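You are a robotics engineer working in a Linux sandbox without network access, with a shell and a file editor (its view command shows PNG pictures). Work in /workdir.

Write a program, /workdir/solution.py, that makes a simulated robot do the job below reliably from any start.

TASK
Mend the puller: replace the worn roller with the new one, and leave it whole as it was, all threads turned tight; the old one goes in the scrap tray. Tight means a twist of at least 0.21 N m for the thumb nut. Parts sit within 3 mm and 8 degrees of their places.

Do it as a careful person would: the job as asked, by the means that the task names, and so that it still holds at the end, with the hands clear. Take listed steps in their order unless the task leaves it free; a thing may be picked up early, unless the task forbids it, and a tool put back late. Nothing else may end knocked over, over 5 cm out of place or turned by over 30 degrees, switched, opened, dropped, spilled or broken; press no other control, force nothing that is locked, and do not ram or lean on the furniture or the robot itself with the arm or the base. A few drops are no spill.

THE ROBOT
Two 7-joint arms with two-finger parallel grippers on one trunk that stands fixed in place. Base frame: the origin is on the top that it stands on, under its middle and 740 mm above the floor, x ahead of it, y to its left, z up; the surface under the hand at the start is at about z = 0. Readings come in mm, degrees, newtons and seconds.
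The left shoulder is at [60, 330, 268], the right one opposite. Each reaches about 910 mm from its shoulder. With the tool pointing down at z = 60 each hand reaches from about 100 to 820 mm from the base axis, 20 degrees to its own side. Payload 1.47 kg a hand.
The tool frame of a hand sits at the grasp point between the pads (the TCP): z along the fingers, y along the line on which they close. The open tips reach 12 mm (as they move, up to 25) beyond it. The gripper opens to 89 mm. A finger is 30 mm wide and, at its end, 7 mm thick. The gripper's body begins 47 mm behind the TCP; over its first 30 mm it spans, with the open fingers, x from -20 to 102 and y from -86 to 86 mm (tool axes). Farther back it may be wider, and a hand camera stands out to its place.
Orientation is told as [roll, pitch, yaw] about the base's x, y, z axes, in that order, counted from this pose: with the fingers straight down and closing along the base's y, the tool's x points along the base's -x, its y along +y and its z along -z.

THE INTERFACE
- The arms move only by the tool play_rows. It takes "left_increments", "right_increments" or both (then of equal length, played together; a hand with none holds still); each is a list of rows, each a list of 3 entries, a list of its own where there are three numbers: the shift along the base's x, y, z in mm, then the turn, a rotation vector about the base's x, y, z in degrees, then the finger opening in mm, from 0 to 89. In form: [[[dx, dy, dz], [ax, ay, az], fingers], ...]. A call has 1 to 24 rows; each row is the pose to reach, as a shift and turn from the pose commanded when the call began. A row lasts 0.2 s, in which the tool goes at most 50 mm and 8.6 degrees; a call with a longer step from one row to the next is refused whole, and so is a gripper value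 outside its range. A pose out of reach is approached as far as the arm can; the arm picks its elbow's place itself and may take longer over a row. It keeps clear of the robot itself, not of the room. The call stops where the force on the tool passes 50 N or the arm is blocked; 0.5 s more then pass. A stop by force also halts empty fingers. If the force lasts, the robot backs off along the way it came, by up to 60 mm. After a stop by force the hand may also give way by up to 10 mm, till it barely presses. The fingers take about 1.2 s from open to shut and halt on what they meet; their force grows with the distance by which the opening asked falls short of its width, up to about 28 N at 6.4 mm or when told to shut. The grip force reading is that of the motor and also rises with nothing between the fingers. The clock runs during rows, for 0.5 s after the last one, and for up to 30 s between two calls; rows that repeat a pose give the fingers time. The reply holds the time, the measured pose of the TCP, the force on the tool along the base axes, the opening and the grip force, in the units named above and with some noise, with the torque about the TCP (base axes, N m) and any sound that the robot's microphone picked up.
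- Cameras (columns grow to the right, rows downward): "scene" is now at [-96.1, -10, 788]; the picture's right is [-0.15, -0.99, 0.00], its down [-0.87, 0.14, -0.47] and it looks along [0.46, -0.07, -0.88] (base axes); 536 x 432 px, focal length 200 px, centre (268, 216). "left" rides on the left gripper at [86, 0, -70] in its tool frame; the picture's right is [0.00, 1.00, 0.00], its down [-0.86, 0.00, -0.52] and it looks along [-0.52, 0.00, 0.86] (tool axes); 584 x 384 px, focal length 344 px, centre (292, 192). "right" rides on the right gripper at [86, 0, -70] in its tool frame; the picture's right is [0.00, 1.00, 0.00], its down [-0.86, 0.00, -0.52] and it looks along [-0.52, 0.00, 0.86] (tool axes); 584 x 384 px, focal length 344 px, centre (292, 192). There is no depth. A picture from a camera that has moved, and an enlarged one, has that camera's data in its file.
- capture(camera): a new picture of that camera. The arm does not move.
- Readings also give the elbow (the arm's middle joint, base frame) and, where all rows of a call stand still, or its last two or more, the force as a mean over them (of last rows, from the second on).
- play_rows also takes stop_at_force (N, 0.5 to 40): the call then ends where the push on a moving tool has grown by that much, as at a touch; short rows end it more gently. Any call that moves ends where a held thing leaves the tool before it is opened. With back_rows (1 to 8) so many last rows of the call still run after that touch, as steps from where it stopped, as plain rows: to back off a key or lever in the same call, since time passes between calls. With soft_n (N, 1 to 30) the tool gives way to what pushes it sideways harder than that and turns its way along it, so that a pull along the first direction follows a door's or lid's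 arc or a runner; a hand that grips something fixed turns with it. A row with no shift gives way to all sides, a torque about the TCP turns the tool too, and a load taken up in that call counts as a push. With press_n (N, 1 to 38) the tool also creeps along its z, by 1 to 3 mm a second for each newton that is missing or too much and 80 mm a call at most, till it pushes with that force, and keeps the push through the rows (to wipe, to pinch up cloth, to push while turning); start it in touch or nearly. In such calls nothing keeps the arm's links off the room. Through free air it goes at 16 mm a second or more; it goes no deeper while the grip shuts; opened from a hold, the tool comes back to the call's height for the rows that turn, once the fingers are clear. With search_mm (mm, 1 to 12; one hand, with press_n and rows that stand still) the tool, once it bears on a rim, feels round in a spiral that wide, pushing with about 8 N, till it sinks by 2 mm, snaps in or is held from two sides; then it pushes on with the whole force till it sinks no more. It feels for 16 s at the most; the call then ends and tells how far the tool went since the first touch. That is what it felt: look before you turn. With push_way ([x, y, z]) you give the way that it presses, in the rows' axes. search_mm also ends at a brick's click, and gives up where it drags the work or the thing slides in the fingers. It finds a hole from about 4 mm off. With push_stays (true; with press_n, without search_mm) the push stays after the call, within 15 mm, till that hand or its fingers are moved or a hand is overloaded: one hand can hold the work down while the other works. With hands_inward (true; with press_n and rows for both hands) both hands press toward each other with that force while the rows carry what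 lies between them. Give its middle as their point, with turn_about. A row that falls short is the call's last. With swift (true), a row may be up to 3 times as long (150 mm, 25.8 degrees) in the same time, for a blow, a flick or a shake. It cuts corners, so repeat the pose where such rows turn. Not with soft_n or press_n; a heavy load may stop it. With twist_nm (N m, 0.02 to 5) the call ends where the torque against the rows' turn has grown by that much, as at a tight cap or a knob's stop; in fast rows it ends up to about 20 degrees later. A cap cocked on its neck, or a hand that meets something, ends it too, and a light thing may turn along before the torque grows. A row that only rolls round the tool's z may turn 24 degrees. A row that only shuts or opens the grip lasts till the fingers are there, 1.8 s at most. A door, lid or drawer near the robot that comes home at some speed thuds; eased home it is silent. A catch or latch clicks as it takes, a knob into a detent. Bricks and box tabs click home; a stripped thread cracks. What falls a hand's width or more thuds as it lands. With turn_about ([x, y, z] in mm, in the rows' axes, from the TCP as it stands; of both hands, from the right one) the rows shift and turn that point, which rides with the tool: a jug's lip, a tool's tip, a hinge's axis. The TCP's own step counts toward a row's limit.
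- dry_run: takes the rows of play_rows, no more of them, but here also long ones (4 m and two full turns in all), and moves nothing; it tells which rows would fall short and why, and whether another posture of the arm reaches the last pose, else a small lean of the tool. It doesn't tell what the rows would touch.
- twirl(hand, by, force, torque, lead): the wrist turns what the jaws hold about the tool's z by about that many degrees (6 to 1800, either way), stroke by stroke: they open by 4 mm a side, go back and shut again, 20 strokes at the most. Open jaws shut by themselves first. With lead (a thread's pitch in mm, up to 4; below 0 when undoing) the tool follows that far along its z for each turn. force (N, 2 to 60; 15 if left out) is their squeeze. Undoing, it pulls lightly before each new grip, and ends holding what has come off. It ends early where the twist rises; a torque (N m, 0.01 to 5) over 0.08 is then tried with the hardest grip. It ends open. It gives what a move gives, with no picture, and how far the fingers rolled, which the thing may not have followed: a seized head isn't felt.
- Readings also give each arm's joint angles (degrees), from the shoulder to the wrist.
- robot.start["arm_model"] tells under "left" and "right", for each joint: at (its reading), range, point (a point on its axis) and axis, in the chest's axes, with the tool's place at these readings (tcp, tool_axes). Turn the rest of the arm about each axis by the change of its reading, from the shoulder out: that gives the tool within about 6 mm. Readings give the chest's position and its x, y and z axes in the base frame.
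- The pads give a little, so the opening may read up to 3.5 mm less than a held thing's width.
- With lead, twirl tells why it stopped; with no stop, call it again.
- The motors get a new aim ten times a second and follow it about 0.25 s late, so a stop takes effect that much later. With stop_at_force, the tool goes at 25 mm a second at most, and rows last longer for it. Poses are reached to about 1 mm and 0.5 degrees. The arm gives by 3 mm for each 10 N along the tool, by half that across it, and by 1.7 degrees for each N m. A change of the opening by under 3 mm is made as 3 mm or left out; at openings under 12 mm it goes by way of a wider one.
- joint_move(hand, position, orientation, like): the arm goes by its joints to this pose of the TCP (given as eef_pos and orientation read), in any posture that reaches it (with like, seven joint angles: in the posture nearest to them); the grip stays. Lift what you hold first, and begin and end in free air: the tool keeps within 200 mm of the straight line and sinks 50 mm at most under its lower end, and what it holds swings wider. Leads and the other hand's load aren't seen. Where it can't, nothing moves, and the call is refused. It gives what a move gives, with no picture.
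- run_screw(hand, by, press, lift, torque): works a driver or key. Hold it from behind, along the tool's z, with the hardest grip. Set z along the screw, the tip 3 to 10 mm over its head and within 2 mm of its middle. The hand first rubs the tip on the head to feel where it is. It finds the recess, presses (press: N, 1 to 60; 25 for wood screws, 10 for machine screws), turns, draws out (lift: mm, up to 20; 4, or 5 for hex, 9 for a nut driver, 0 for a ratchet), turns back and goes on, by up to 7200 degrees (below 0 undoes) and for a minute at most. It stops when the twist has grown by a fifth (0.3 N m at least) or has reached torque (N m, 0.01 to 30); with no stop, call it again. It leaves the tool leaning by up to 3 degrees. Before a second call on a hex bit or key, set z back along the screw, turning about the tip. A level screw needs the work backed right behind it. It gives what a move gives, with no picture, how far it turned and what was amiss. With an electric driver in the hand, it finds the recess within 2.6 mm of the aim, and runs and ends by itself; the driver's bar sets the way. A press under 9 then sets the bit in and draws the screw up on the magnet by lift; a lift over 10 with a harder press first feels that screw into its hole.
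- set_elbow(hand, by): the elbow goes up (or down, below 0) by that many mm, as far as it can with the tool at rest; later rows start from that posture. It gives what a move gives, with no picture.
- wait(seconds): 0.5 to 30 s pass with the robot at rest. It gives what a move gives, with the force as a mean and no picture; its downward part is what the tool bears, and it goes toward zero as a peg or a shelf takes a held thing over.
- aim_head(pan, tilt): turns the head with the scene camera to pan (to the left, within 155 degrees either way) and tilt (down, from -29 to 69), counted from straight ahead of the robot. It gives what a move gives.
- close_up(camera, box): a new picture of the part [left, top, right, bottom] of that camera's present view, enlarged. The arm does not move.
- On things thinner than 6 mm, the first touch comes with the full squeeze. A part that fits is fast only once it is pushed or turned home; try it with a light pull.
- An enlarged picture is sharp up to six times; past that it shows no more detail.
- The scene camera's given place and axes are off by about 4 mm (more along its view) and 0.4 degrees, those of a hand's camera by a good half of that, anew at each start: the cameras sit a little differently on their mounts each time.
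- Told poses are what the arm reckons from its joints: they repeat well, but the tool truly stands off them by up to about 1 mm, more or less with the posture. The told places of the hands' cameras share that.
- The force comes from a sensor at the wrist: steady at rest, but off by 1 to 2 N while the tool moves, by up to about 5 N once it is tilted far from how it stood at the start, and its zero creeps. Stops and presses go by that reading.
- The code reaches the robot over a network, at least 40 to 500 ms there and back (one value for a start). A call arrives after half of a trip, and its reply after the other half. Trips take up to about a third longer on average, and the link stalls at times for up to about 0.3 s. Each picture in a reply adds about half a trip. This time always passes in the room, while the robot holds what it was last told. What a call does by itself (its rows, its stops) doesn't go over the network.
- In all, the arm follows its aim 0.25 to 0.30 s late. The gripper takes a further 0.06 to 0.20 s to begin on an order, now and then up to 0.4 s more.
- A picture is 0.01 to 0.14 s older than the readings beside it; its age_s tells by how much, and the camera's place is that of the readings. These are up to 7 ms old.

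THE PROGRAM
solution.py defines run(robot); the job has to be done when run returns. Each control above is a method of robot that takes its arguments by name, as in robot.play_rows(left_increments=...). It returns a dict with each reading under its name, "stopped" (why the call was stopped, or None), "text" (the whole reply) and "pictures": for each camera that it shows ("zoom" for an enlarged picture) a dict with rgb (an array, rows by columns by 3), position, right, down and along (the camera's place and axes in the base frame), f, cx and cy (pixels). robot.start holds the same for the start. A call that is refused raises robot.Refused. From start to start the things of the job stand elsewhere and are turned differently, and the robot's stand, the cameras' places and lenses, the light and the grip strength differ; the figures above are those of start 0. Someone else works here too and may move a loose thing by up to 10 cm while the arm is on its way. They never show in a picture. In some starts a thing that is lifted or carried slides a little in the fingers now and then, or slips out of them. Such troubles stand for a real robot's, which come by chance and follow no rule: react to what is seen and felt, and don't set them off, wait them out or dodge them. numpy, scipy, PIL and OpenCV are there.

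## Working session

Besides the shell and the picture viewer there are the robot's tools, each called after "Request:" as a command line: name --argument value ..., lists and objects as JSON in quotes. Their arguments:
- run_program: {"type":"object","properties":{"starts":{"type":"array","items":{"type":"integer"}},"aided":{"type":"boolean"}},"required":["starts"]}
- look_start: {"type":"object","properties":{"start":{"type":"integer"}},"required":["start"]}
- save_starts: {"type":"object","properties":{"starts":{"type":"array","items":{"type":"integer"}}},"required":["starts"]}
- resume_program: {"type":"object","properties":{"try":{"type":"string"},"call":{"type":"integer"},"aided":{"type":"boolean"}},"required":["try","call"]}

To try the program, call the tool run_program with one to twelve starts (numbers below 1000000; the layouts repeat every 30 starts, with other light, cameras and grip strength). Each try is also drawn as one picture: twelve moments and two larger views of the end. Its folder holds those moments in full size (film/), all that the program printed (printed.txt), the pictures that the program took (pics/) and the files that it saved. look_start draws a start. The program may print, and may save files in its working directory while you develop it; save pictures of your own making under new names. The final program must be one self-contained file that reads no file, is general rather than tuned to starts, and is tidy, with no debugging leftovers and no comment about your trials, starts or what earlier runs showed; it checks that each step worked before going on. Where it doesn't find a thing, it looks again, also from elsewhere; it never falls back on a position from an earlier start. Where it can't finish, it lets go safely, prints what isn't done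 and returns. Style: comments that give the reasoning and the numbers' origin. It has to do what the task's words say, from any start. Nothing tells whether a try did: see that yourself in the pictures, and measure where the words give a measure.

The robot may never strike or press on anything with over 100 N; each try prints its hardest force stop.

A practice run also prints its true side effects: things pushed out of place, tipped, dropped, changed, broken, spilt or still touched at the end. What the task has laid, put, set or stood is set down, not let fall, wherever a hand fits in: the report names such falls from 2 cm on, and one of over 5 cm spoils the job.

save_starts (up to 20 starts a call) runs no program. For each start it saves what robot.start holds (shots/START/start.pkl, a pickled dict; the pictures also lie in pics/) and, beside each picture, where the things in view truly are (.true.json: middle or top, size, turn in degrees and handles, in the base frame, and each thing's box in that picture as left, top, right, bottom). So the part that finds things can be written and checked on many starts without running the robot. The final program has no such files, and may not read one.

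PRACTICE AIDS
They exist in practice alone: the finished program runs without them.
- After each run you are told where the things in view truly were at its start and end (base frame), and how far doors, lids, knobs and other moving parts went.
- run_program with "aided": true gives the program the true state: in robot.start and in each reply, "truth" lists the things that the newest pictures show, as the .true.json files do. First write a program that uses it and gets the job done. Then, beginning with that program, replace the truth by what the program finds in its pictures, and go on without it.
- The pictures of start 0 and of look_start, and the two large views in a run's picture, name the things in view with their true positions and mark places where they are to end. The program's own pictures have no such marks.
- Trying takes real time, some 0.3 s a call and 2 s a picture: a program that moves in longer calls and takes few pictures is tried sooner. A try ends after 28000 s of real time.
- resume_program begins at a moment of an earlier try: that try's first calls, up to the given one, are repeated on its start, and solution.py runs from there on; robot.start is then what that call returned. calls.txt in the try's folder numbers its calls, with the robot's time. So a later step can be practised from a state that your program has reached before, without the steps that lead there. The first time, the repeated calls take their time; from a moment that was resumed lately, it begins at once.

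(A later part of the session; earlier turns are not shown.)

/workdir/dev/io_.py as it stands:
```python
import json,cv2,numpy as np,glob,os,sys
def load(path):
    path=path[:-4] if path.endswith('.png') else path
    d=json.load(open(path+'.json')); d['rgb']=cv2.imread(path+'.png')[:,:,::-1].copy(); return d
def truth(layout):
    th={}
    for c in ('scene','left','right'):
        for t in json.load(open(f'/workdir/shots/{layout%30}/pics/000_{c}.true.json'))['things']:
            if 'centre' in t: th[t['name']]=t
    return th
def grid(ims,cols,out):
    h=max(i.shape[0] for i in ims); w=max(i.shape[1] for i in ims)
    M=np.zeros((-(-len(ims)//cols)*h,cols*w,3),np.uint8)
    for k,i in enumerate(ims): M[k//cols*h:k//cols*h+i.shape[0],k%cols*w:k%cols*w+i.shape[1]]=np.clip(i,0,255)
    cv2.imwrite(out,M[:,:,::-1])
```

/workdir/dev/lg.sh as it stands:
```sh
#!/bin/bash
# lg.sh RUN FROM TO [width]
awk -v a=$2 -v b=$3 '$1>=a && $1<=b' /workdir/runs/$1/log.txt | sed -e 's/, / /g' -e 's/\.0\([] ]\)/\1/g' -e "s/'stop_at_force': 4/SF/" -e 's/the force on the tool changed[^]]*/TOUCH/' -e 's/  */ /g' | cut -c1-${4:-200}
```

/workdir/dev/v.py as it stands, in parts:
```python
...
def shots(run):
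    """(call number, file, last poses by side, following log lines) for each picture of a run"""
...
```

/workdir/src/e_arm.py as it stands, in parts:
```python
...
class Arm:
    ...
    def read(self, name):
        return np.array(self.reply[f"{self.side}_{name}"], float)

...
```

```bash
cd /workdir; dev/lg.sh 019_start6 209 272 200 | grep -v " land " | grep -v "<< look" | cut -c1-190
```

```text
 209 396.8 close_up {'camera': 'right' 'box': [220 239 378 343]} 
 209 396.8 fit NUT <339.81 -99.02 16.00 y-129.4 t0.0> q0.98 
 209 396.8 << in_hand ( right) = (<-0.20 0.13 -10.48 y0 t0.4> <339.64 -99.06 26.48 y-125.5 t0.4>)
 210 399.1 play r 7 [0 -0 121.5] [-0 -0 0] 0 -> [340.1 -99.3 148.5] [0 -0.3 -125.5] F [0.1 0.4 -1.1] M -0.03 w 29.6 j137 [-9 48 -30] 
 211 401 play r 18 [-110.9 181.4 -0] [0.2 0.1 128.2] 0 -> [305.4 -37.1 148.6] [0.3 -0.2 -77.3] F [0.5 0.4 0.1] M -0.02 w 0 j137 [1 48 -64] ['heard: thud' 'stopped in row 7 (right hand): the 
 211 401 !! go Dropped (thumb nut)
 211 401 !! offer Dropped (thumb nut)
 211 401 !! screw_on Dropped (thumb nut)
 212 402.6 play r 1 [0 0 0] [0 0 0] 64 -> [305.2 -37.2 148.3] [0.2 -0.1 -77.3] F [0 0.4 0] M -0.03 w 63.6 j137 [1 48 -64] 
 213 403.5 play r 1 [0 -0 31.4] [-0 -0 -0] 64 -> [305.7 -36.9 180] [0.3 -0.1 -77.3] F [0.3 0.4 0] M -0.03 w 63.6 j137 [3 45 -66] 
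 213 403.5 >> inspect ( thumb nut)
 214 405.3 play r 5 [-76.2 119.3 0] [0.1 0.3 -12.6] 64 -> [228.8 82.7 180.4] [0 0.1 -89.9] F [-0.4 1 -0.1] M -0.03 w 63.6 j137 [1 66 -25] 
 215 405.3 capture {'camera': 'right'} thumb nut [263 -165 8] y97 t180; worn roller [258 -263 34] y-92 t0; scrap tray [259 -265 20] y-93 t0
 215 405.3 fit NUT <229.33 82.18 109.04 y88.1 t0.0> q0.50 
 215 405.3 fit NUT <229.33 82.27 111.98 y87.5 t0.0> q0.27 
 215 405.3 fit NUT <229.13 82.24 119.14 y90.8 t0.0> q0.23 
 215 405.3 fit NUT <229.18 82.29 119.80 y90.1 t0.0> q0.20 
 215 405.3 fit NUT <229.03 82.24 126.60 y90.2 t0.0> q0.25 
 215 405.3 fit NUT <229.05 82.31 129.82 y90.1 t0.0> q0.23 
 215 405.3 fit NUT <229.12 82.26 134.60 y90.1 t0.0> q0.22 
 215 405.3 >> search ( thumb nut)
 215 405.3 >> find ( thumb nut None (NUT LYING) 16.00 fn)
 215 405.3 >> overview ()
 216 407.2 play r 5 [0 0 149.9] [-0 -0 0] 64 -> [229.4 81.9 330.1] [0.1 0.2 -90] F [-0.2 0.3 0] M -0.03 w 63.6 j137 [2 58 -33] 
 217 412.6 play r 24 [109.7 -522.8 -0] [-0 0.1 -103.8] 64 -> [338.8 -441 329.8] [-0.2 0.1 166.4] F [0.2 0.6 0.1] M -0.03 w 63.6 j137 [-34 9 -14] 
 218 416 play r 13 [-128.4 -302.9 -0] [0 0 -56.2] 64 -> [210.1 -743.8 329.4] [0.1 0.1 109.9] F [0.1 0.7 0.1] M -0.03 w 63.6 j137 [-56 -13 2] 
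 219 417.1 join r {'hand': 'right' 'position': [210.48886306329425 -743.4647531457997 329.99999999999994] 'orientation': [0 0 109.99999999999999] 'like': [-70 0 0 100 0 80 0]} -> [210.4 -743
 220 418.2 aim_head {'pan': 0 'tilt': 62} 
 221 418.2 capture {'camera': 'scene'} 
 222 418.2 close_up {'camera': 'scene' 'box': [103 91 428 353]} 
 222 418.2 << overview () = (view view)
 222 418.2 >> spot ( (view view) (NUT LYING) 16.00 fn)
 223 418.2 close_up {'camera': 'scene' 'box': [156 187 246 259]} 
 223 418.2 fit NUT <298.75 201.09 16.00 y-1.3 t0.0> q0.94 
 223 418.2 fit NUT <288.74 198.78 16.00 y0.1 t0.0> q0.56 
 223 418.2 fit NUT <292.14 209.08 16.00 y-0.9 t0.0> q0.36 
 223 418.2 fit NUT <295.41 191.30 16.00 y-0.8 t0.0> q0.33 
 223 418.2 fit NUT <308.68 203.04 16.00 y-1.1 t0.0> q0.27 
 223 418.2 fit NUT <301.73 211.13 16.00 y-2.9 t0.0> q0.22 
 223 418.2 fit LYING <295.64 199.82 29.77 y17.2 t0.0> q0.66 
 223 418.2 fit LYING <289.07 190.68 29.77 y108.9 t0.0> q0.41 
 223 418.2 fit LYING <304.62 204.54 29.77 y30.7 t0.0> q0.28 
 224 418.2 close_up {'camera': 'scene' 'box': [276 197 365 269]} 
 224 418.2 fit NUT <260.12 -164.05 16.00 y-11.6 t0.0> q0.69 
 224 418.2 << spot ( (view view) (NUT LYING) 16.00 fn) = (NUT <260.12 -164.05 16.00 y-11.6 t0.0>)
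 224 418.2 << find ( thumb nut None (NUT LYING) 16.00 fn) = (NUT <260.12 -164.05 16.00 y-11.6 t0.0>)
 224 418.2 >> screw_on ( thumb nut)
 224 418.2 >> offer ( thumb nut)
 224 418.2 >> fetch ( thumb nut)
 224 418.2 >> pick ( thumb nut)
 225 418.2 dry right every row is in reach
 225 418.2 << best_grasp ( thumb nut ()) = (right 240 0)
 225 418.2 >> approach ( right thumb nut 240 0)
 226 425 play r 24 [92.6 505.6 -124.1] [0 0 98] 64 -> [303.2 -237.9 205.8] [0.1 -0.3 -152.1] F [0.1 0.6 -0.2] M -0.02 w 63.6 j137 [-16 31 -30] 
 227 426.6 play r 5 [-43 73.8 -25.9] [0 0 20.4] 64 -> [259.6 -164 179.4] [0.1 0 -131.6] F [-0.1 0.6 -0.1] M -0.02 w 63.6 j137 [-2 38 -36] 
 228 427.9 play r 1 [0 0 0] [0 0 0] 50 -> [259.7 -164.1 179.9] [0 0 -131.7] F [0.2 0.8 -0.1] M -0.03 w 49.6 j137 [-2 38 -36] 
 229 427.9 capture {'camera': 'right'} 
 229 427.9 fit NUT <263.54 -163.39 16.00 y-15.2 t0.0> q0.92 
 230 428.9 play r 1 [3.6 0.6 0] [0 0 -0] 50 -> [263.1 -163.3 179.9] [0 0 -131.7] F [0.2 0.6 0.1] M -0.02 w 49.6 j137 [-2 38 -36] 
 231 433.6 play r 3 [-0 -0 -102.8] [0 0 0] 50 {SF.0} -> [263.3 -163.3 77] [0 0 -131.7] F [0.1 0.7 -0.2] M -0.03 w 49.6 j137 [-4 51 -37] 
 231 433.6 << sink (right <263.54 -163.39 77.00 y-131.6 t0.0>) = 0.00
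 232 433.6 capture {'camera': 'right'} 
 232 433.6 fit NUT <264.79 -162.16 16.00 y-9.6 t0.0> q0.66 
 233 434.6 play r 1 [1.4 1.2 0] [0 -0 0] 50 -> [265.1 -162.1 76.9] [0 0 -131.7] F [0.4 0.5 0.1] M -0.03 w 49.6 j137 [-4 51 -37] 
 233 434.6 << approach ( right thumb nut 240 0) = True
 234 436.2 play r 6 [-0 -0 -50] [0 0 0] 50 {SF.0} -> [264.6 -161.9 63.1] [0.1 0 -131.7] F [-0.2 0.6 -0.2] M -0.04 w 49.6 j137 [-5 53 -37] ["stopped in row 1 (right hand): TOUCH]
 235 437 play r 1 [-0 0.1 0] [0 0 0] 50 -> [264.7 -161.9 63.2] [0 0 -131.7] F [-0.2 0.8 0] M -0.03 w 49.6 j137 [-5 53 -37] 
 236 438.1 play r 6 [-0 -0 -36.1] [0 0 0] 50 {SF.0} -> [265.3 -162 62.9] [0.1 0 -131.7] F [-0.1 0.6 1.2] M -0.03 w 49.6 j137 [-5 53 -37] ["stopped in row 1 (right hand): TOUCH]
 236 438.1 << sink (right <264.79 -162.16 27.00 y-131.6 t0.0> 5) = 35.90
 237 438.1 dry right every row is in reach
 237 438.1 << best_grasp ( thumb nut ((right 240 0))) = (right 90 0)
 237 438.1 >> approach ( right thumb nut 90 0)
 238 439.9 play r 4 [0 0 117.1] [-0 -0 0] 50 -> [264.3 -162.1 179.7] [0.1 0.1 -131.7] F [0.2 0.8 -0.1] M -0.04 w 49.6 j137 [-2 38 -36] 
 239 444.6 play r 20 [-0.2 -0.1 0.1] [0.1 -0 -149.9] 50 -> [264.9 -162.4 180.1] [-0.3 -0.2 78.5] F [0.1 0.7 -0.1] M -0.03 w 49.6 j137 [-30 54 92] 
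 240 444.6 capture {'camera': 'right'} worn roller [257 -263 34] y-92 t0; scrap tray [259 -264 20] y-93 t0
 240 444.6 fit NUT <263.06 -167.00 16.00 y-14.2 t0.0> q0.84 
 241 445.6 play r 1 [-1.8 -4.8 0] [-0 0.1 -0] 50 -> [263.1 -167.4 179.9] [0.1 -0.1 78.2] F [0.1 0.6 -0.4] M -0.03 w 49.6 j137 [-30 54 92] 
 242 450.8 play r 3 [-0 -0 -103] [0 0 0] 50 {SF.0} -> [262.7 -167.8 77.2] [0.2 -0.1 78.2] F [0.2 0.4 -0.4] M -0.03 w 49.6 j137 [-18 66 100] 
 242 450.8 << sink (right <263.06 -167.00 77.00 y78.4 t0.0>) = 0.20
 243 450.8 capture {'camera': 'right'} 
 243 450.8 fit NUT <262.93 -164.80 16.00 y-11 t0.0> q0.67 
 244 451.8 play r 1 [-0.1 2.3 0] [-0 -0 0] 50 -> [262.9 -164.8 77.3] [0.1 -0.1 78.2] F [0 0.6 0.1] M -0.03 w 49.6 j137 [-18 66 100] 
 244 451.8 << approach ( right thumb nut 90 0) = True
 245 455.7 play r 7 [-0 -0 -50.1] [0 0 0] 50 {SF.0} -> [263.4 -165.2 27.3] [0.1 -0.1 78.1] F [0.1 0.5 -0.3] M -0.03 w 49.6 j137 [-10 60 113] 
 245 455.7 << sink (right <262.93 -164.80 27.00 y78.4 t0.0> 5) = 0.30
 246 457.1 play r 1 [0 0 0] [0 0 0] 0 -> [263.5 -165.2 27.3] [0.1 -0.1 78.6] F [0.3 0.8 0.1] M -0.02 w 27.6 j137 [-10 60 113] 
 246 457.1 << pick ( thumb nut) = right
 246 457.1 << fetch ( thumb nut) = right
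 247 457.1 capture {'camera': 'right'} thumb nut [263 -165 8] y102 t180
 248 457.1 close_up {'camera': 'right' 'box': [220 239 378 343]} 
 248 457.1 fit NUT <262.77 -164.99 16.00 y78.6 t0.0> q0.12 
 248 457.1 << in_hand ( right) = (None <263.10 -164.49 27.20 y78.6 t0.2>)
 248 457.1 >> put_down ( right)
 249 457.1 dry right every row is in reach
 250 460.1 play r 7 [0 0 122] [0 0 -0] 0 -> [263 -165.3 148.8] [0.1 -0.1 78.6] F [0.2 0.4 -1] M -0.03 w 27.6 j137 [-2 41 113] 
 251 463.5 play r 14 [77.1 144.9 0.1] [-0 -0.1 104.5] 0 -> [340.2 -19.1 148.8] [-0.1 0.1 -177] F [0.1 0.6 -0.8] M -0.03 w 27.6 j137 [4 44 41] 
 251 463.5 >> set_down ( right <340.00 -20.00 27.00 y-177.1 t0.0>)
 252 471.3 play r 20 [-0 -0 -126.9] [0 0 0] 0 {SF.0} -> [340.3 -19.8 27.3] [-0.1 0.1 -177.2] F [0.1 0.6 0.2] M -0.03 w 27.6 j137 [10 36 60] ["stopped in row 17 (right hand): TOUCH]
 252 471.3 << sink (right <340.00 -20.00 27.00 y-177.1 t0.0> 12 5) = 0.30
 253 472.8 play r 1 [0 0 0] [0 0 0] 50 -> [340.2 -19.8 27.2] [-0.1 0.1 -177.2] F [0 0.8 -0.2] M -0.03 w 50 j137 [10 36 60] 
 254 474.4 play r 5 [0 0 152.7] [0 -0 -0] 50 -> [339.7 -20.2 179.7] [-0.2 0.2 -177.2] F [0.3 0.9 -0.4] M -0.03 w 50 j137 [5 42 39] 
 254 474.4 << set_down ( right <340.00 -20.00 27.00 y-177.1 t0.0>) = True
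 254 474.4 >> fetch ( thumb nut)
 254 474.4 >> pick ( thumb nut)
 255 474.4 dry right every row is in reach
 255 474.4 << best_grasp ( thumb nut ()) = (right 60 0)
 255 474.4 >> approach ( right thumb nut 60 0)
 256 477.3 play r 9 [0.2 0.1 0.1] [-0.2 0 60] 50 -> [340.4 -19.7 180.5] [0 0.1 -117] F [0.1 0.9 0.1] M -0.03 w 50 j137 [11 36 -20] 
 257 477.3 capture {'camera': 'right'} thumb nut [340 -20 8] y-154 t180
 257 477.3 fit NUT <340.89 -18.11 16.00 y-170.5 t0.0> q0.88 
 258 478.3 play r 1 [0.5 1.7 0] [-0 0 -0.1] 50 -> [340.7 -17.7 180.7] [-0.1 0.1 -117.1] F [0 0.9 0.1] M -0.03 w 50 j137 [11 36 -19] 
 259 483.1 play r 3 [-0 -0 -103.3] [0 0 0] 50 {SF.0} -> [340.4 -18.3 76.4] [-0.1 0.1 -117.2] F [0.1 0.8 -0.1] M -0.04 w 50 j137 [12 36 -10] 
 259 483.1 << sink (right <340.89 -18.11 77.00 y-117.2 t0.0>) = -0.60
 260 483.1 capture {'camera': 'right'} 
 260 483.1 fit NUT <341.51 -16.73 16.00 y-169.4 t0.0> q0.69 
 261 484.2 play r 1 [0.7 1.3 0] [-0 -0 -0] 50 -> [341.3 -17.2 76.3] [-0.1 0.1 -117.1] F [0 0.8 -0.1] M -0.03 w 50 j137 [12 36 -10] 
 261 484.2 << approach ( right thumb nut 60 0) = True
 262 487.6 play r 6 [-0 -0 -49.8] [0 0 0] 50 {SF.0} -> [342 -16.7 26.8] [-0.1 0.1 -117.2] F [-0.2 0.6 -0.3] M -0.03 w 50 j137 [15 31 -3] 
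 262 487.6 << sink (right <341.51 -16.73 27.00 y-117.2 t0.0> 5) = -0.20
 263 489.3 play r 1 [0 0 0] [0 0 0] 0 -> [341.3 -16.7 27] [-0.1 0.1 -117.1] F [-0.3 0.5 -0.1] M -0.03 w 29.6 j137 [15 32 -2] 
 263 489.3 << pick ( thumb nut) = right
 263 489.3 << fetch ( thumb nut) = right
 264 489.3 capture {'camera': 'right'} thumb nut [339 -20 8] y-154 t180
 265 489.3 close_up {'camera': 'right' 'box': [220 239 378 343]} 
 265 489.3 fit NUT <342.06 -15.05 16.00 y-119.9 t0.0> q0.53 
 265 489.3 << in_hand ( right) = (None <340.74 -17.01 26.82 y-117.1 t0.2>)
 265 489.3 >> put_down ( right)
 266 489.3 dry right every row is in reach
 267 492.2 play r 7 [0 0 122] [0 -0 0] 0 -> [341.2 -16.4 149.7] [-0.1 0.1 -117.2] F [0.1 0.8 -0.2] M -0.03 w 29.6 j137 [11 37 -17] 
 268 494.4 play r 8 [-1.4 -3.3 -0.2] [-0.1 0 -59.9] 0 -> [339.8 -20.1 148.8] [0 -0.2 -177] F [0.2 0.8 -0.5] M -0.03 w 29.6 j137 [9 39 42] 
 268 494.4 >> set_down ( right <340.00 -20.00 27.00 y-177.1 t0.0>)
 269 502.6 play r 20 [-0 -0 -126.9] [0 0 0] 0 {SF.0} -> [340 -19.9 27] [0.1 -0.2 -176.9] F [-0.1 0.7 0.2] M -0.03 w 29.6 j137 [10 36 59] ["stopped in row 19 (right hand): TOUCH]
 269 502.6 << sink (right <340.00 -20.00 27.00 y-177.1 t0.0> 12 5) = 0.00
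 270 503.8 play r 1 [0 0 0] [0 0 0] 50 -> [340 -19.9 26.9] [0.1 -0.2 -176.9] F [0 0.7 0] M -0.03 w 50 j137 [10 36 59] 
 271 505.5 play r 5 [0 0 153] [0 0 0] 50 -> [340.1 -20.2 180.4] [0 -0.1 -176.8] F [0 1 0.2] M -0.03 w 50 j137 [5 42 39] 
 271 505.5 << set_down ( right <340.00 -20.00 27.00 y-177.1 t0.0>) = True
 271 505.5 >> fetch ( thumb nut)
 271 505.5 >> pick ( thumb nut)
 272 505.5 dry right every row is in reach
 272 505.5 << best_grasp ( thumb nut ()) = (right 30 0)
 272 505.5 >> approach ( right thumb nut 30 0)
```

```bash
cd /workdir; cat > /tmp/s.py <<'E'
import sys; exec(open('/workdir/dev/v.py').read())
run=sys.argv[1]; calls=[int(a) for a in sys.argv[3:]]
ims=[]
for n,f,last,ls in shots(run):
    if n in calls:
        im=cv2.imread(f); im=cv2.resize(im,(584,384)); cv2.putText(im,str(n),(3,16),0,0.6,(0,0,255),2); ims.append(im)
c=int(sys.argv[2])
while len(ims)%c: ims.append(0*ims[0])
cv2.imwrite('/tmp/m.png',np.vstack([np.hstack(ims[i:i+c]) for i in range(0,len(ims),c)]))
E
python /tmp/s.py 019_start6 3 209 224 243 248 260 265; cat mont.py | head -20
```

```text
import sys,cv2,numpy as np
def mont(files,cols,out,scale=1.0):
    ims=[cv2.imread(f) for f in files]
    h=max(i.shape[0] for i in ims); w=max(i.shape[1] for i in ims)
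    rows=(len(ims)+cols-1)//cols
    M=np.zeros((rows*h,cols*w,3),np.uint8)
    for k,i in enumerate(ims):
        M[(k//cols)*h:(k//cols)*h+i.shape[0],(k%cols)*w:(k%cols)*w+i.shape[1]]=i
    if scale!=1: M=cv2.resize(M,None,fx=scale,fy=scale,interpolation=cv2.INTER_AREA if scale<1 else cv2.INTER_CUBIC)
    cv2.imwrite(out,M)
if __name__=='__main__':
    mont(sys.argv[4:],int(sys.argv[1]),sys.argv[3],float(sys.argv[2]))
```

View /tmp/m.png

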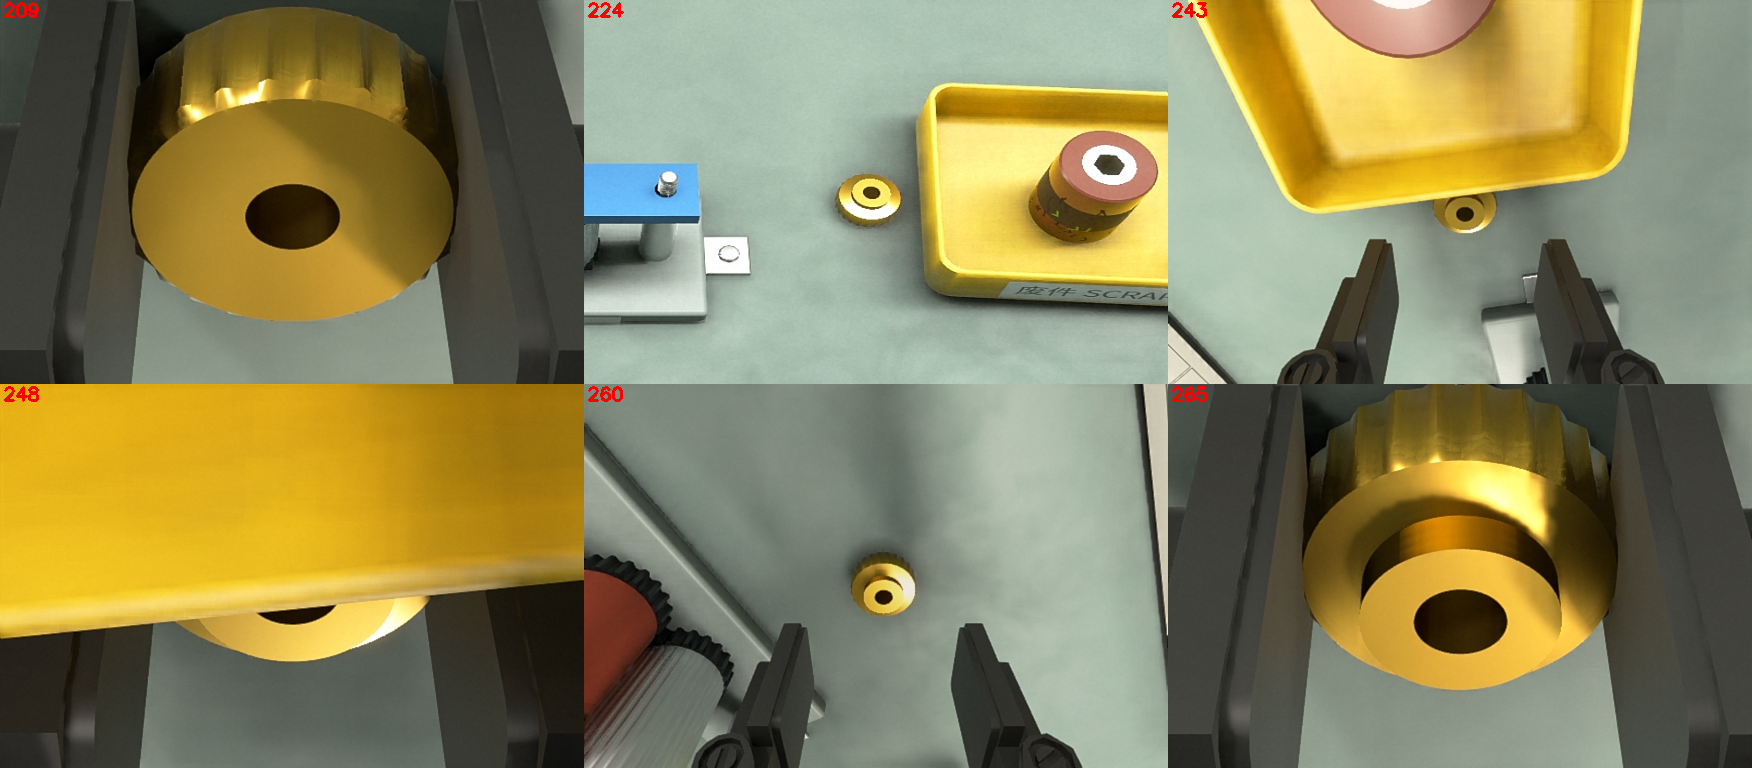

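```bash
cd /workdir; for s in 1 4 16 17; do echo == $s; awk '/Dropped/{f=1} f && /capture/ && /t[0-9]/{print; c++; if(c>=2){f=0;c=0}}' runs/019_start$s/log.txt | sed 's/  */ /g; s/, / /g' | cut -c1-200; done; dev/lg.sh 019_start17 556 570 220 | grep -v " land " | grep -v '!!'; grep -c . runs/019_start17/log.txt
```

```text
== 1
 390 621.8 capture {'camera': 'right'} thumb nut [266.0 108.0 8.0] y-55.0 t0
 410 659.0 capture {'camera': 'right'} thumb nut [266.0 108.0 8.0] y-54.0 t0
== 4
 169 346.5 capture {'camera': 'right'} new roller [237.0 277.0 30.0] y169.0 t0
 196 391.5 capture {'camera': 'right'} new roller [229.0 132.0 126.0] y152.0 t0
 204 400.4 capture {'camera': 'right'} new roller [298.0 79.0 28.0] y128.0 t77
 236 462.8 capture {'camera': 'right'} new roller [351.0 69.0 30.0] y85.0 t180
 434 770.2 capture {'camera': 'right'} thumb nut [267.0 277.0 8.0] y180.0 t0
 455 815.1 capture {'camera': 'right'} thumb nut [267.0 277.0 8.0] y179.0 t0
== 16
 253 503.7 capture {'camera': 'right'} bearing bridge [189.0 80.0 5.0] y-111.0 t0
 291 599.4 capture {'camera': 'right'} bearing bridge [481.0 -120.0 5.0] y178.0 t0; film puller leaflet [545.0 166.0 133.0] y-106.0 t0
== 17
 308 587.7 capture {'camera': 'right'} new roller [280.0 83.0 52.0] y30.0 t0; bearing bridge [280.0 61.0 89.0] y-90.0 t0; thumb nut [280.0 132.0 102.0] y103.0 t0; thumb nut [428.0 107.0 8.0] y132.0 t1
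 408 710.5 capture {'camera': 'right'} thumb nut [143.0 82.0 8.0] y13.0 t180
 548 924.8 capture {'camera': 'right'} thumb nut [142.0 76.0 8.0] y18.0 t180
 556 938.7 close_up {'camera': 'scene' 'box': [180 174 269 246]} 
 556 938.7 fit NUT <331.12 151.06 16.00 y8.8 t0.0> q0.66 
 556 938.7 << spot ( (view view) (NUT LYING) 16.00 fn) = (NUT <331.12 151.06 16.00 y8.8 t0.0>)
 556 938.7 << find ( thumb nut None (NUT LYING) 16.00 fn) = (NUT <331.12 151.06 16.00 y8.8 t0.0>)
 556 938.7 >> screw_on ( thumb nut)
 556 938.7 >> offer ( thumb nut)
 556 938.7 >> fetch ( thumb nut)
 556 938.7 >> pick ( thumb nut)
 557 938.7 dry right right hand would fall short: row 15 16 17 18 (row 15: the arm is stretched; short by 29 mm and 2 degrees; another posture of the arm reaches the last pose)
 558 938.7 dry right right hand would fall short: row 15 16 17 18 19 20 (row 15: the arm is stretched; short by 67 mm and 16 degrees; another posture of the arm reaches the last pose)
 559 938.7 dry right right hand would fall short: row 15 16 (row 15: the arm is stretched; short by 37 mm and 2 degrees; another posture of the arm reaches the last pose)
 560 938.7 dry right right hand would fall short: row 15 (row 15: the arm is stretched; short by 15 mm and 2 degrees; another posture of the arm reaches the last pose)
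 561 938.7 dry right every row is in reach
 561 938.7 << best_grasp ( thumb nut ()) = (right 210 -15)
 561 938.7 >> approach ( right thumb nut 210 -15)
 562 945.8 play r 24 [149.4 407 -80] [5.5 6.3 57.9] 64 -> [359.9 -335.9 250.1] [0.1 -8.2 167.9] F [-0.2 -0.3 -0.1] M -0.01 w 64.2 j137 [-38 29 -5] 
 563 951.5 play r 21 [7.1 516.4 -70] [-1.7 7 50.7] 64 -> [367.6 179.4 180.6] [0.2 -14.9 -141.2] F [-0.8 -0.3 0.2] M 0.01 w 64.2 j137 [30 49 34] 
 564 953.5 play r 1 [0 0 0] [0 0 0] 50 -> [366.6 180.3 180.7] [0.2 -15 -141.2] F [-0.4 -0.2 0.2] M 0 w 50.5 j137 [30 49 34] 
 565 953.5 capture {'camera': 'right'} 
 565 953.5 << look ( right thumb nut 130) = False
 565 953.5 >> search ( thumb nut)
 565 953.5 >> find ( thumb nut None (NUT LYING) 16.00 fn)
 565 953.5 >> overview ()
 566 956.2 play r 5 [-0 -0 149.8] [0 -0 0] 50 -> [365 179.8 300.2] [0.1 -14.8 -141.1] F [-0.7 -0.3 0.3] M 0 w 50.5 j137 [50 40 27] ['right hand out of reach approached as far as the arm can: row 5 (row 5: the arm is stre
 567 959.2 join l {'hand': 'left' 'position': [210.48886306329425 743.4647531457997 329.99999999999994] 'orientation': [0 0 -109.99999999999999] 'like': [-70 0 0 100 0 80 0]} -> [210.3 743.7 330.1] [-0.2 0 -110.2] F [-0.
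 568 960.1 play r 1 [0 -0 29.8] [0 -0 0] 50 -> [364.1 178.8 303.1] [0.1 -14.8 -141.1] F [-0.8 0 0] M 0.02 w 50.5 j137 [50 40 27] ['right hand out of reach approached as far as the arm can: row 1 (row 1: the arm is stretc
1332
```

```bash
cd /workdir; python - <<'E'
import re
for s in (1,4,16,17,6):
    ls=open(f'runs/019_start{s}/log.txt').read().split('\n')
    last={}
    for l in ls:
        for m in re.finditer(r'(thumb nut|bridge|new roller|worn roller) \[(.*?)\] y(\S+) t(\d+)',l):
            if int(m.group(4))>3 and (m.group(1),m.group(4)) not in last: print(s,l.split()[0],m.group(0)); last[m.group(1),m.group(4)]=1
E
dev/lg.sh 019_start4 195 262 150 | grep -E "best_grasp|capture.* t[0-9]|in_hand|>> put_down|fit "
```

```text
4 204 new roller [298.0, 79.0, 28.0] y128.0 t77
4 236 new roller [351.0, 69.0, 30.0] y85.0 t180
17 308 thumb nut [428.0, 107.0, 8.0] y132.0 t180
6 215 thumb nut [263.0, -165.0, 8.0] y97.0 t180
 196 391.5 capture {'camera': 'right'} new roller [229 132 126] y152 t0
 197 391.5 fit ROLLER <229.66 131.82 160.13 y-85.7 t0.1> q0.27 
 197 391.5 << in_hand ( right) = (None <229.26 131.93 153.84 y-87.8 t0.1>)
 197 391.5 >> put_down ( right)
 204 400.4 capture {'camera': 'right'} new roller [298 79 28] y128 t77
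 204 400.4 fit ROLLER <229.48 133.20 82.17 y90.2 t0.0> q0.33 
 204 400.4 fit ROLLER <229.94 133.31 86.10 y93.9 t0.0> q0.36 
 204 400.4 fit ROLLER <230.04 133.26 89.13 y93.7 t0.0> q0.31 
 204 400.4 fit ROLLER <230.12 133.34 94.68 y91.7 t0.0> q0.34 
 204 400.4 fit ROLLER <230.11 133.30 99.66 y93.8 t0.0> q0.31 
 204 400.4 fit ROLLER <230.09 133.38 101.50 y81.2 t0.0> q0.37 
 204 400.4 fit ROLLER <229.52 133.46 107.05 y93.5 t0.0> q0.36 
 212 413.9 fit ROLLER <254.59 68.45 60.00 y38.7 t0.0> q0.56 
 212 413.9 fit ROLLER <296.65 82.37 60.00 y28.4 t0.0> q0.36 
 212 413.9 fit ROLLER <265.17 70.82 60.00 y22.4 t0.0> q0.35 
 212 413.9 fit ROLLER <280.88 77.36 60.00 y55.4 t0.0> q0.38 
 212 413.9 fit ROLLER <306.75 77.95 60.00 y48.1 t0.0> q0.34 
 212 413.9 fit ROLLER <271.74 83.20 60.00 y13.6 t0.0> q0.36 
 212 413.9 fit LYING <296.49 80.22 43.67 y18.1 t0.0> q0.64 
 212 413.9 fit LYING <306.63 83.56 43.67 y17.9 t0.0> q0.61 
 212 413.9 fit LYING <314.93 75.93 43.67 y109.1 t0.0> q0.57 
 212 413.9 fit LYING <307.52 94.92 43.67 y113.3 t0.0> q0.55 
 213 413.9 fit ROLLER <258.70 -152.05 60.00 y24.1 t0.0> q0.99 
 213 413.9 fit ROLLER <229.49 -132.99 60.00 y35.4 t0.0> q0.46 
 213 413.9 fit ROLLER <249.96 -148.26 60.00 y7.6 t0.0> q0.40 
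 213 413.9 fit ROLLER <225.26 -143.85 60.00 y42.6 t0.0> q0.49 
 213 413.9 fit ROLLER <272.43 -201.69 60.00 y23.1 t0.0> q0.41 
 213 413.9 fit ROLLER <263.50 -143.61 60.00 y19.6 t0.0> q0.44 
 213 413.9 fit LYING <265.20 -155.07 43.67 y158.5 t0.0> q0.66 
 214 413.9 fit ROLLER <259.19 70.90 60.00 y21.4 t0.0> q0.51 
 214 413.9 fit ROLLER <297.15 82.75 60.00 y38.4 t0.0> q0.33 
 214 413.9 fit ROLLER <281.05 77.40 60.00 y46.6 t0.0> q0.37 
 214 413.9 fit ROLLER <271.88 83.01 60.00 y20.7 t0.0> q0.37 
 214 413.9 fit ROLLER <306.04 76.95 60.00 y42.3 t0.0> q0.38 
 214 413.9 fit ROLLER <301.49 92.46 60.00 y8.7 t0.0> q0.28 
 214 413.9 fit LYING <297.00 80.41 43.67 y18.3 t0.0> q0.69 
 215 413.9 << best_grasp ( new roller ()) = (right 180 -30)
 219 427.2 fit ROLLER <363.16 102.61 60.00 y36.8 t0.0> q0.70 
 219 427.2 fit ROLLER <321.93 117.90 60.00 y38.9 t0.0> q0.57 
 219 427.2 fit ROLLER <371.14 95.36 60.00 y57.5 t0.0> q0.48 
 219 427.2 fit LYING <303.17 79.57 43.67 y17.9 t0.0> q0.82 
 222 434.6 fit ROLLER <308.22 78.48 60.00 y57.6 t0.0> q0.41 
 222 434.6 fit ROLLER <316.71 83.96 60.00 y72.2 t0.0> q0.31 
 222 434.6 fit ROLLER <286.92 77.07 60.00 y51.1 t0.0> q0.31 
 222 434.6 fit ROLLER <289.85 92.41 60.00 y46.8 t0.0> q0.23 
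 222 434.6 fit ROLLER <279.82 90.29 60.00 y10.1 t0.0> q0.24 
 222 434.6 fit ROLLER <306.91 61.02 60.00 y21.6 t0.0> q0.33 
 222 434.6 fit LYING <303.18 79.13 43.67 y19.7 t0.0> q0.70 
 225 441.8 >> put_down ( right)
 234 459.3 << best_grasp ( new roller ()) = (right 0 0)
 236 462.8 capture {'camera': 'right'} new roller [351 69 30] y85 t180
 236 462.8 fit ROLLER <352.40 69.28 60.00 y-95.6 t0.0> q0.96 
 237 462.8 fit ROLLER <352.19 69.04 60.00 y-94.9 t0.0> q0.97 
 238 462.8 << best_grasp ( new roller ()) = (right 0 0)
 240 465.2 fit ROLLER <352.41 69.10 60.00 y-155.5 t0.0> q0.98 
 241 465.2 fit ROLLER <352.32 69.08 60.00 y-157.3 t0.0> q0.94 
 244 470.4 fit ROLLER <351.94 68.81 60.00 y-154.7 t0.0> q0.97 
 245 470.4 fit ROLLER <351.97 68.82 60.00 y-153.8 t0.0> q0.90 
 250 477.1 fit ROLLER <352.07 68.82 60.00 y-153 t0.0> q0.87 
 250 477.1 << in_hand ( right) = (<-0.60 0.12 6.95 y0.8 t0.1> <351.47 68.67 53.05 y-153.8 t0.1>)
 254 483.1 capture {'camera': 'right'} new roller [229 132 125] y149 t180
 255 483.1 fit ROLLER <228.58 132.21 160.20 y-98.6 t0.2> q0.19 
 255 483.1 << in_hand ( right) = (None <229.54 131.90 153.35 y-90.5 t0.2>)
 255 483.1 >> put_down ( right)
```

```bash
cd /workdir; python /tmp/s.py 019_start4 3 196 197 255 204 219 222 237 250 160; dev/lg.sh 019_start4 188 197 210 | grep -v land;  dev/lg.sh 019_start4 250 255 210 | grep -v land; dev/lg.sh 019_start16 190 275 150 | grep -E "best_grasp|capture.* t[0-9]|in_hand|>> put_down|!!"
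```

```text
 188 380.2 play r 1 [0 -0.4 0] [-0 -0 -0.1] 64 -> [237.5 277.6 103.1] [0 0 -70.5] F [0.2 0 -0.3] M -0.01 w 63.7 j137 [40 50 -14] 
 188 380.2 << approach ( right new roller 240 0) = True
 189 383.6 play r 7 [-0 -0 -50] [0 0 0] 64 {SF.0} -> [237.4 277.1 53.7] [0 0 -70.5] F [0.3 -0.2 -0.2] M -0.02 w 63.7 j137 [41 47 -13] 
 189 383.6 << sink (right <237.20 276.82 53.00 y-70.6 t0.0> 5) = 0.70
 190 385.6 play r 1 [0 0 0] [0 0 0] 0 -> [237.3 277 53.7] [0 0 -70.5] F [0.3 0 0.1] M -0.02 w 43.2 j137 [41 47 -13] 
 190 385.6 << pick ( new roller) = right
 190 385.6 << fetch ( new roller) = right
 191 385.6 capture {'camera': 'right'} 
 192 385.6 close_up {'camera': 'right' 'box': [162 223 408 384]} 
 192 385.6 fit ROLLER <237.40 276.96 60.00 y-72.3 t0.0> q0.88 
 192 385.6 << in_hand ( right) = (<-0.76 0.08 6.39 y-1.8 t0.1> <237.57 276.21 53.61 y-70.5 t0.1>)
 193 388 play r 7 [-0 -0 122.6] [0 -0 -0] 0 -> [236.9 276.8 176.4] [-0.1 0 -70.5] F [0.4 -0.1 -2] M -0.02 w 43.2 j137 [40 53 -17] 
 194 390.4 play r 8 [-7.4 -144.5 -0.2] [0 -0 -17.5] 0 -> [230 132.1 175.6] [0.2 0 -88.3] F [0.3 0 -1.5] M -0.01 w 43.2 j137 [7 67 -8] 
 195 391.5 play r 2 [-0.1 0.1 -22] [-0 0.1 0.1] 0 -> [229.1 132.6 153.6] [0.1 0 -87.9] F [0.3 0 -1.4] M -0.01 w 43.2 j137 [10 65 -6] 
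 196 391.5 capture {'camera': 'right'} new roller [229 132 126] y152 t0
 197 391.5 close_up {'camera': 'right' 'box': [166 223 411 384]} 
 197 391.5 fit ROLLER <229.66 131.82 160.13 y-85.7 t0.1> q0.27 
 197 391.5 << in_hand ( right) = (None <229.26 131.93 153.84 y-87.8 t0.1>)
 197 391.5 >> put_down ( right)
 250 477.1 close_up {'camera': 'right' 'box': [162 223 408 384]} 
 250 477.1 fit ROLLER <352.07 68.82 60.00 y-153 t0.0> q0.87 
 250 477.1 << in_hand ( right) = (<-0.60 0.12 6.95 y0.8 t0.1> <351.47 68.67 53.05 y-153.8 t0.1>)
 251 479.6 play r 7 [-0 -0 122.1] [-0 -0 -0] 0 -> [351.7 68.8 174.9] [-0.1 0 -153.9] F [0.3 -0.2 -1.6] M 0 w 43.2 j137 [-14 74 47] 
 252 482.1 play r 9 [-122.2 63.8 0] [-0 -0 63.2] 0 -> [230.7 132.5 174.7] [0.1 0.3 -90.5] F [0.5 -0.1 -1.7] M 0 w 43.2 j137 [-2 83 8] 
 253 483.1 play r 2 [-0.3 0.1 -21.9] [-0.1 0 -0.1] 0 -> [229.1 132.9 153.3] [0.1 -0.2 -90.5] F [0.3 -0.1 -1.5] M -0.01 w 43.2 j137 [0 80 9] 
 254 483.1 capture {'camera': 'right'} new roller [229 132 125] y149 t180
 255 483.1 close_up {'camera': 'right' 'box': [161 222 407 384]} 
 255 483.1 fit ROLLER <228.58 132.21 160.20 y-98.6 t0.2> q0.19 
 255 483.1 << in_hand ( right) = (None <229.54 131.90 153.35 y-90.5 t0.2>)
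 255 483.1 >> put_down ( right)
 190 372.4 capture {'camera': 'right'} new roller [280 133 52] y-30 t0
 199 388.1 << best_grasp ( bridge ()) = (left 180 30)
 208 407.2 >> put_down ( left)
 220 442 << best_grasp ( bridge ()) = (right 180 -30)
 224 453.1 capture {'camera': 'right'} bearing bridge [140 -1 5] y-122 t0
 230 466.5 >> put_down ( right)
 237 482.1 << best_grasp ( bridge ()) = (right 0 0)
 239 483.9 capture {'camera': 'right'} bearing bridge [179 81 5] y-106 t0; thumb nut [133 81 8] y-70 t0
 248 497.6 capture {'camera': 'right'} bearing bridge [178 81 5] y-107 t0; thumb nut [120 81 8] y-70 t0
 248 497.6 << in_hand ( right) = (<-0.13 0.12 -17.51 y-0 t0.4> <178.74 80.51 27.51 y-106.6 t0.4>)
 249 499.6 !! go Dropped (bridge)
 249 499.6 !! offer Dropped (bridge)
 249 499.6 !! fit_bridge Dropped (bridge)
 253 503.7 capture {'camera': 'right'} bearing bridge [189 80 5] y-111 t0
 265 526.1 << best_grasp ( bridge ()) = (left 180 45)
 274 552 >> put_down ( left)
```

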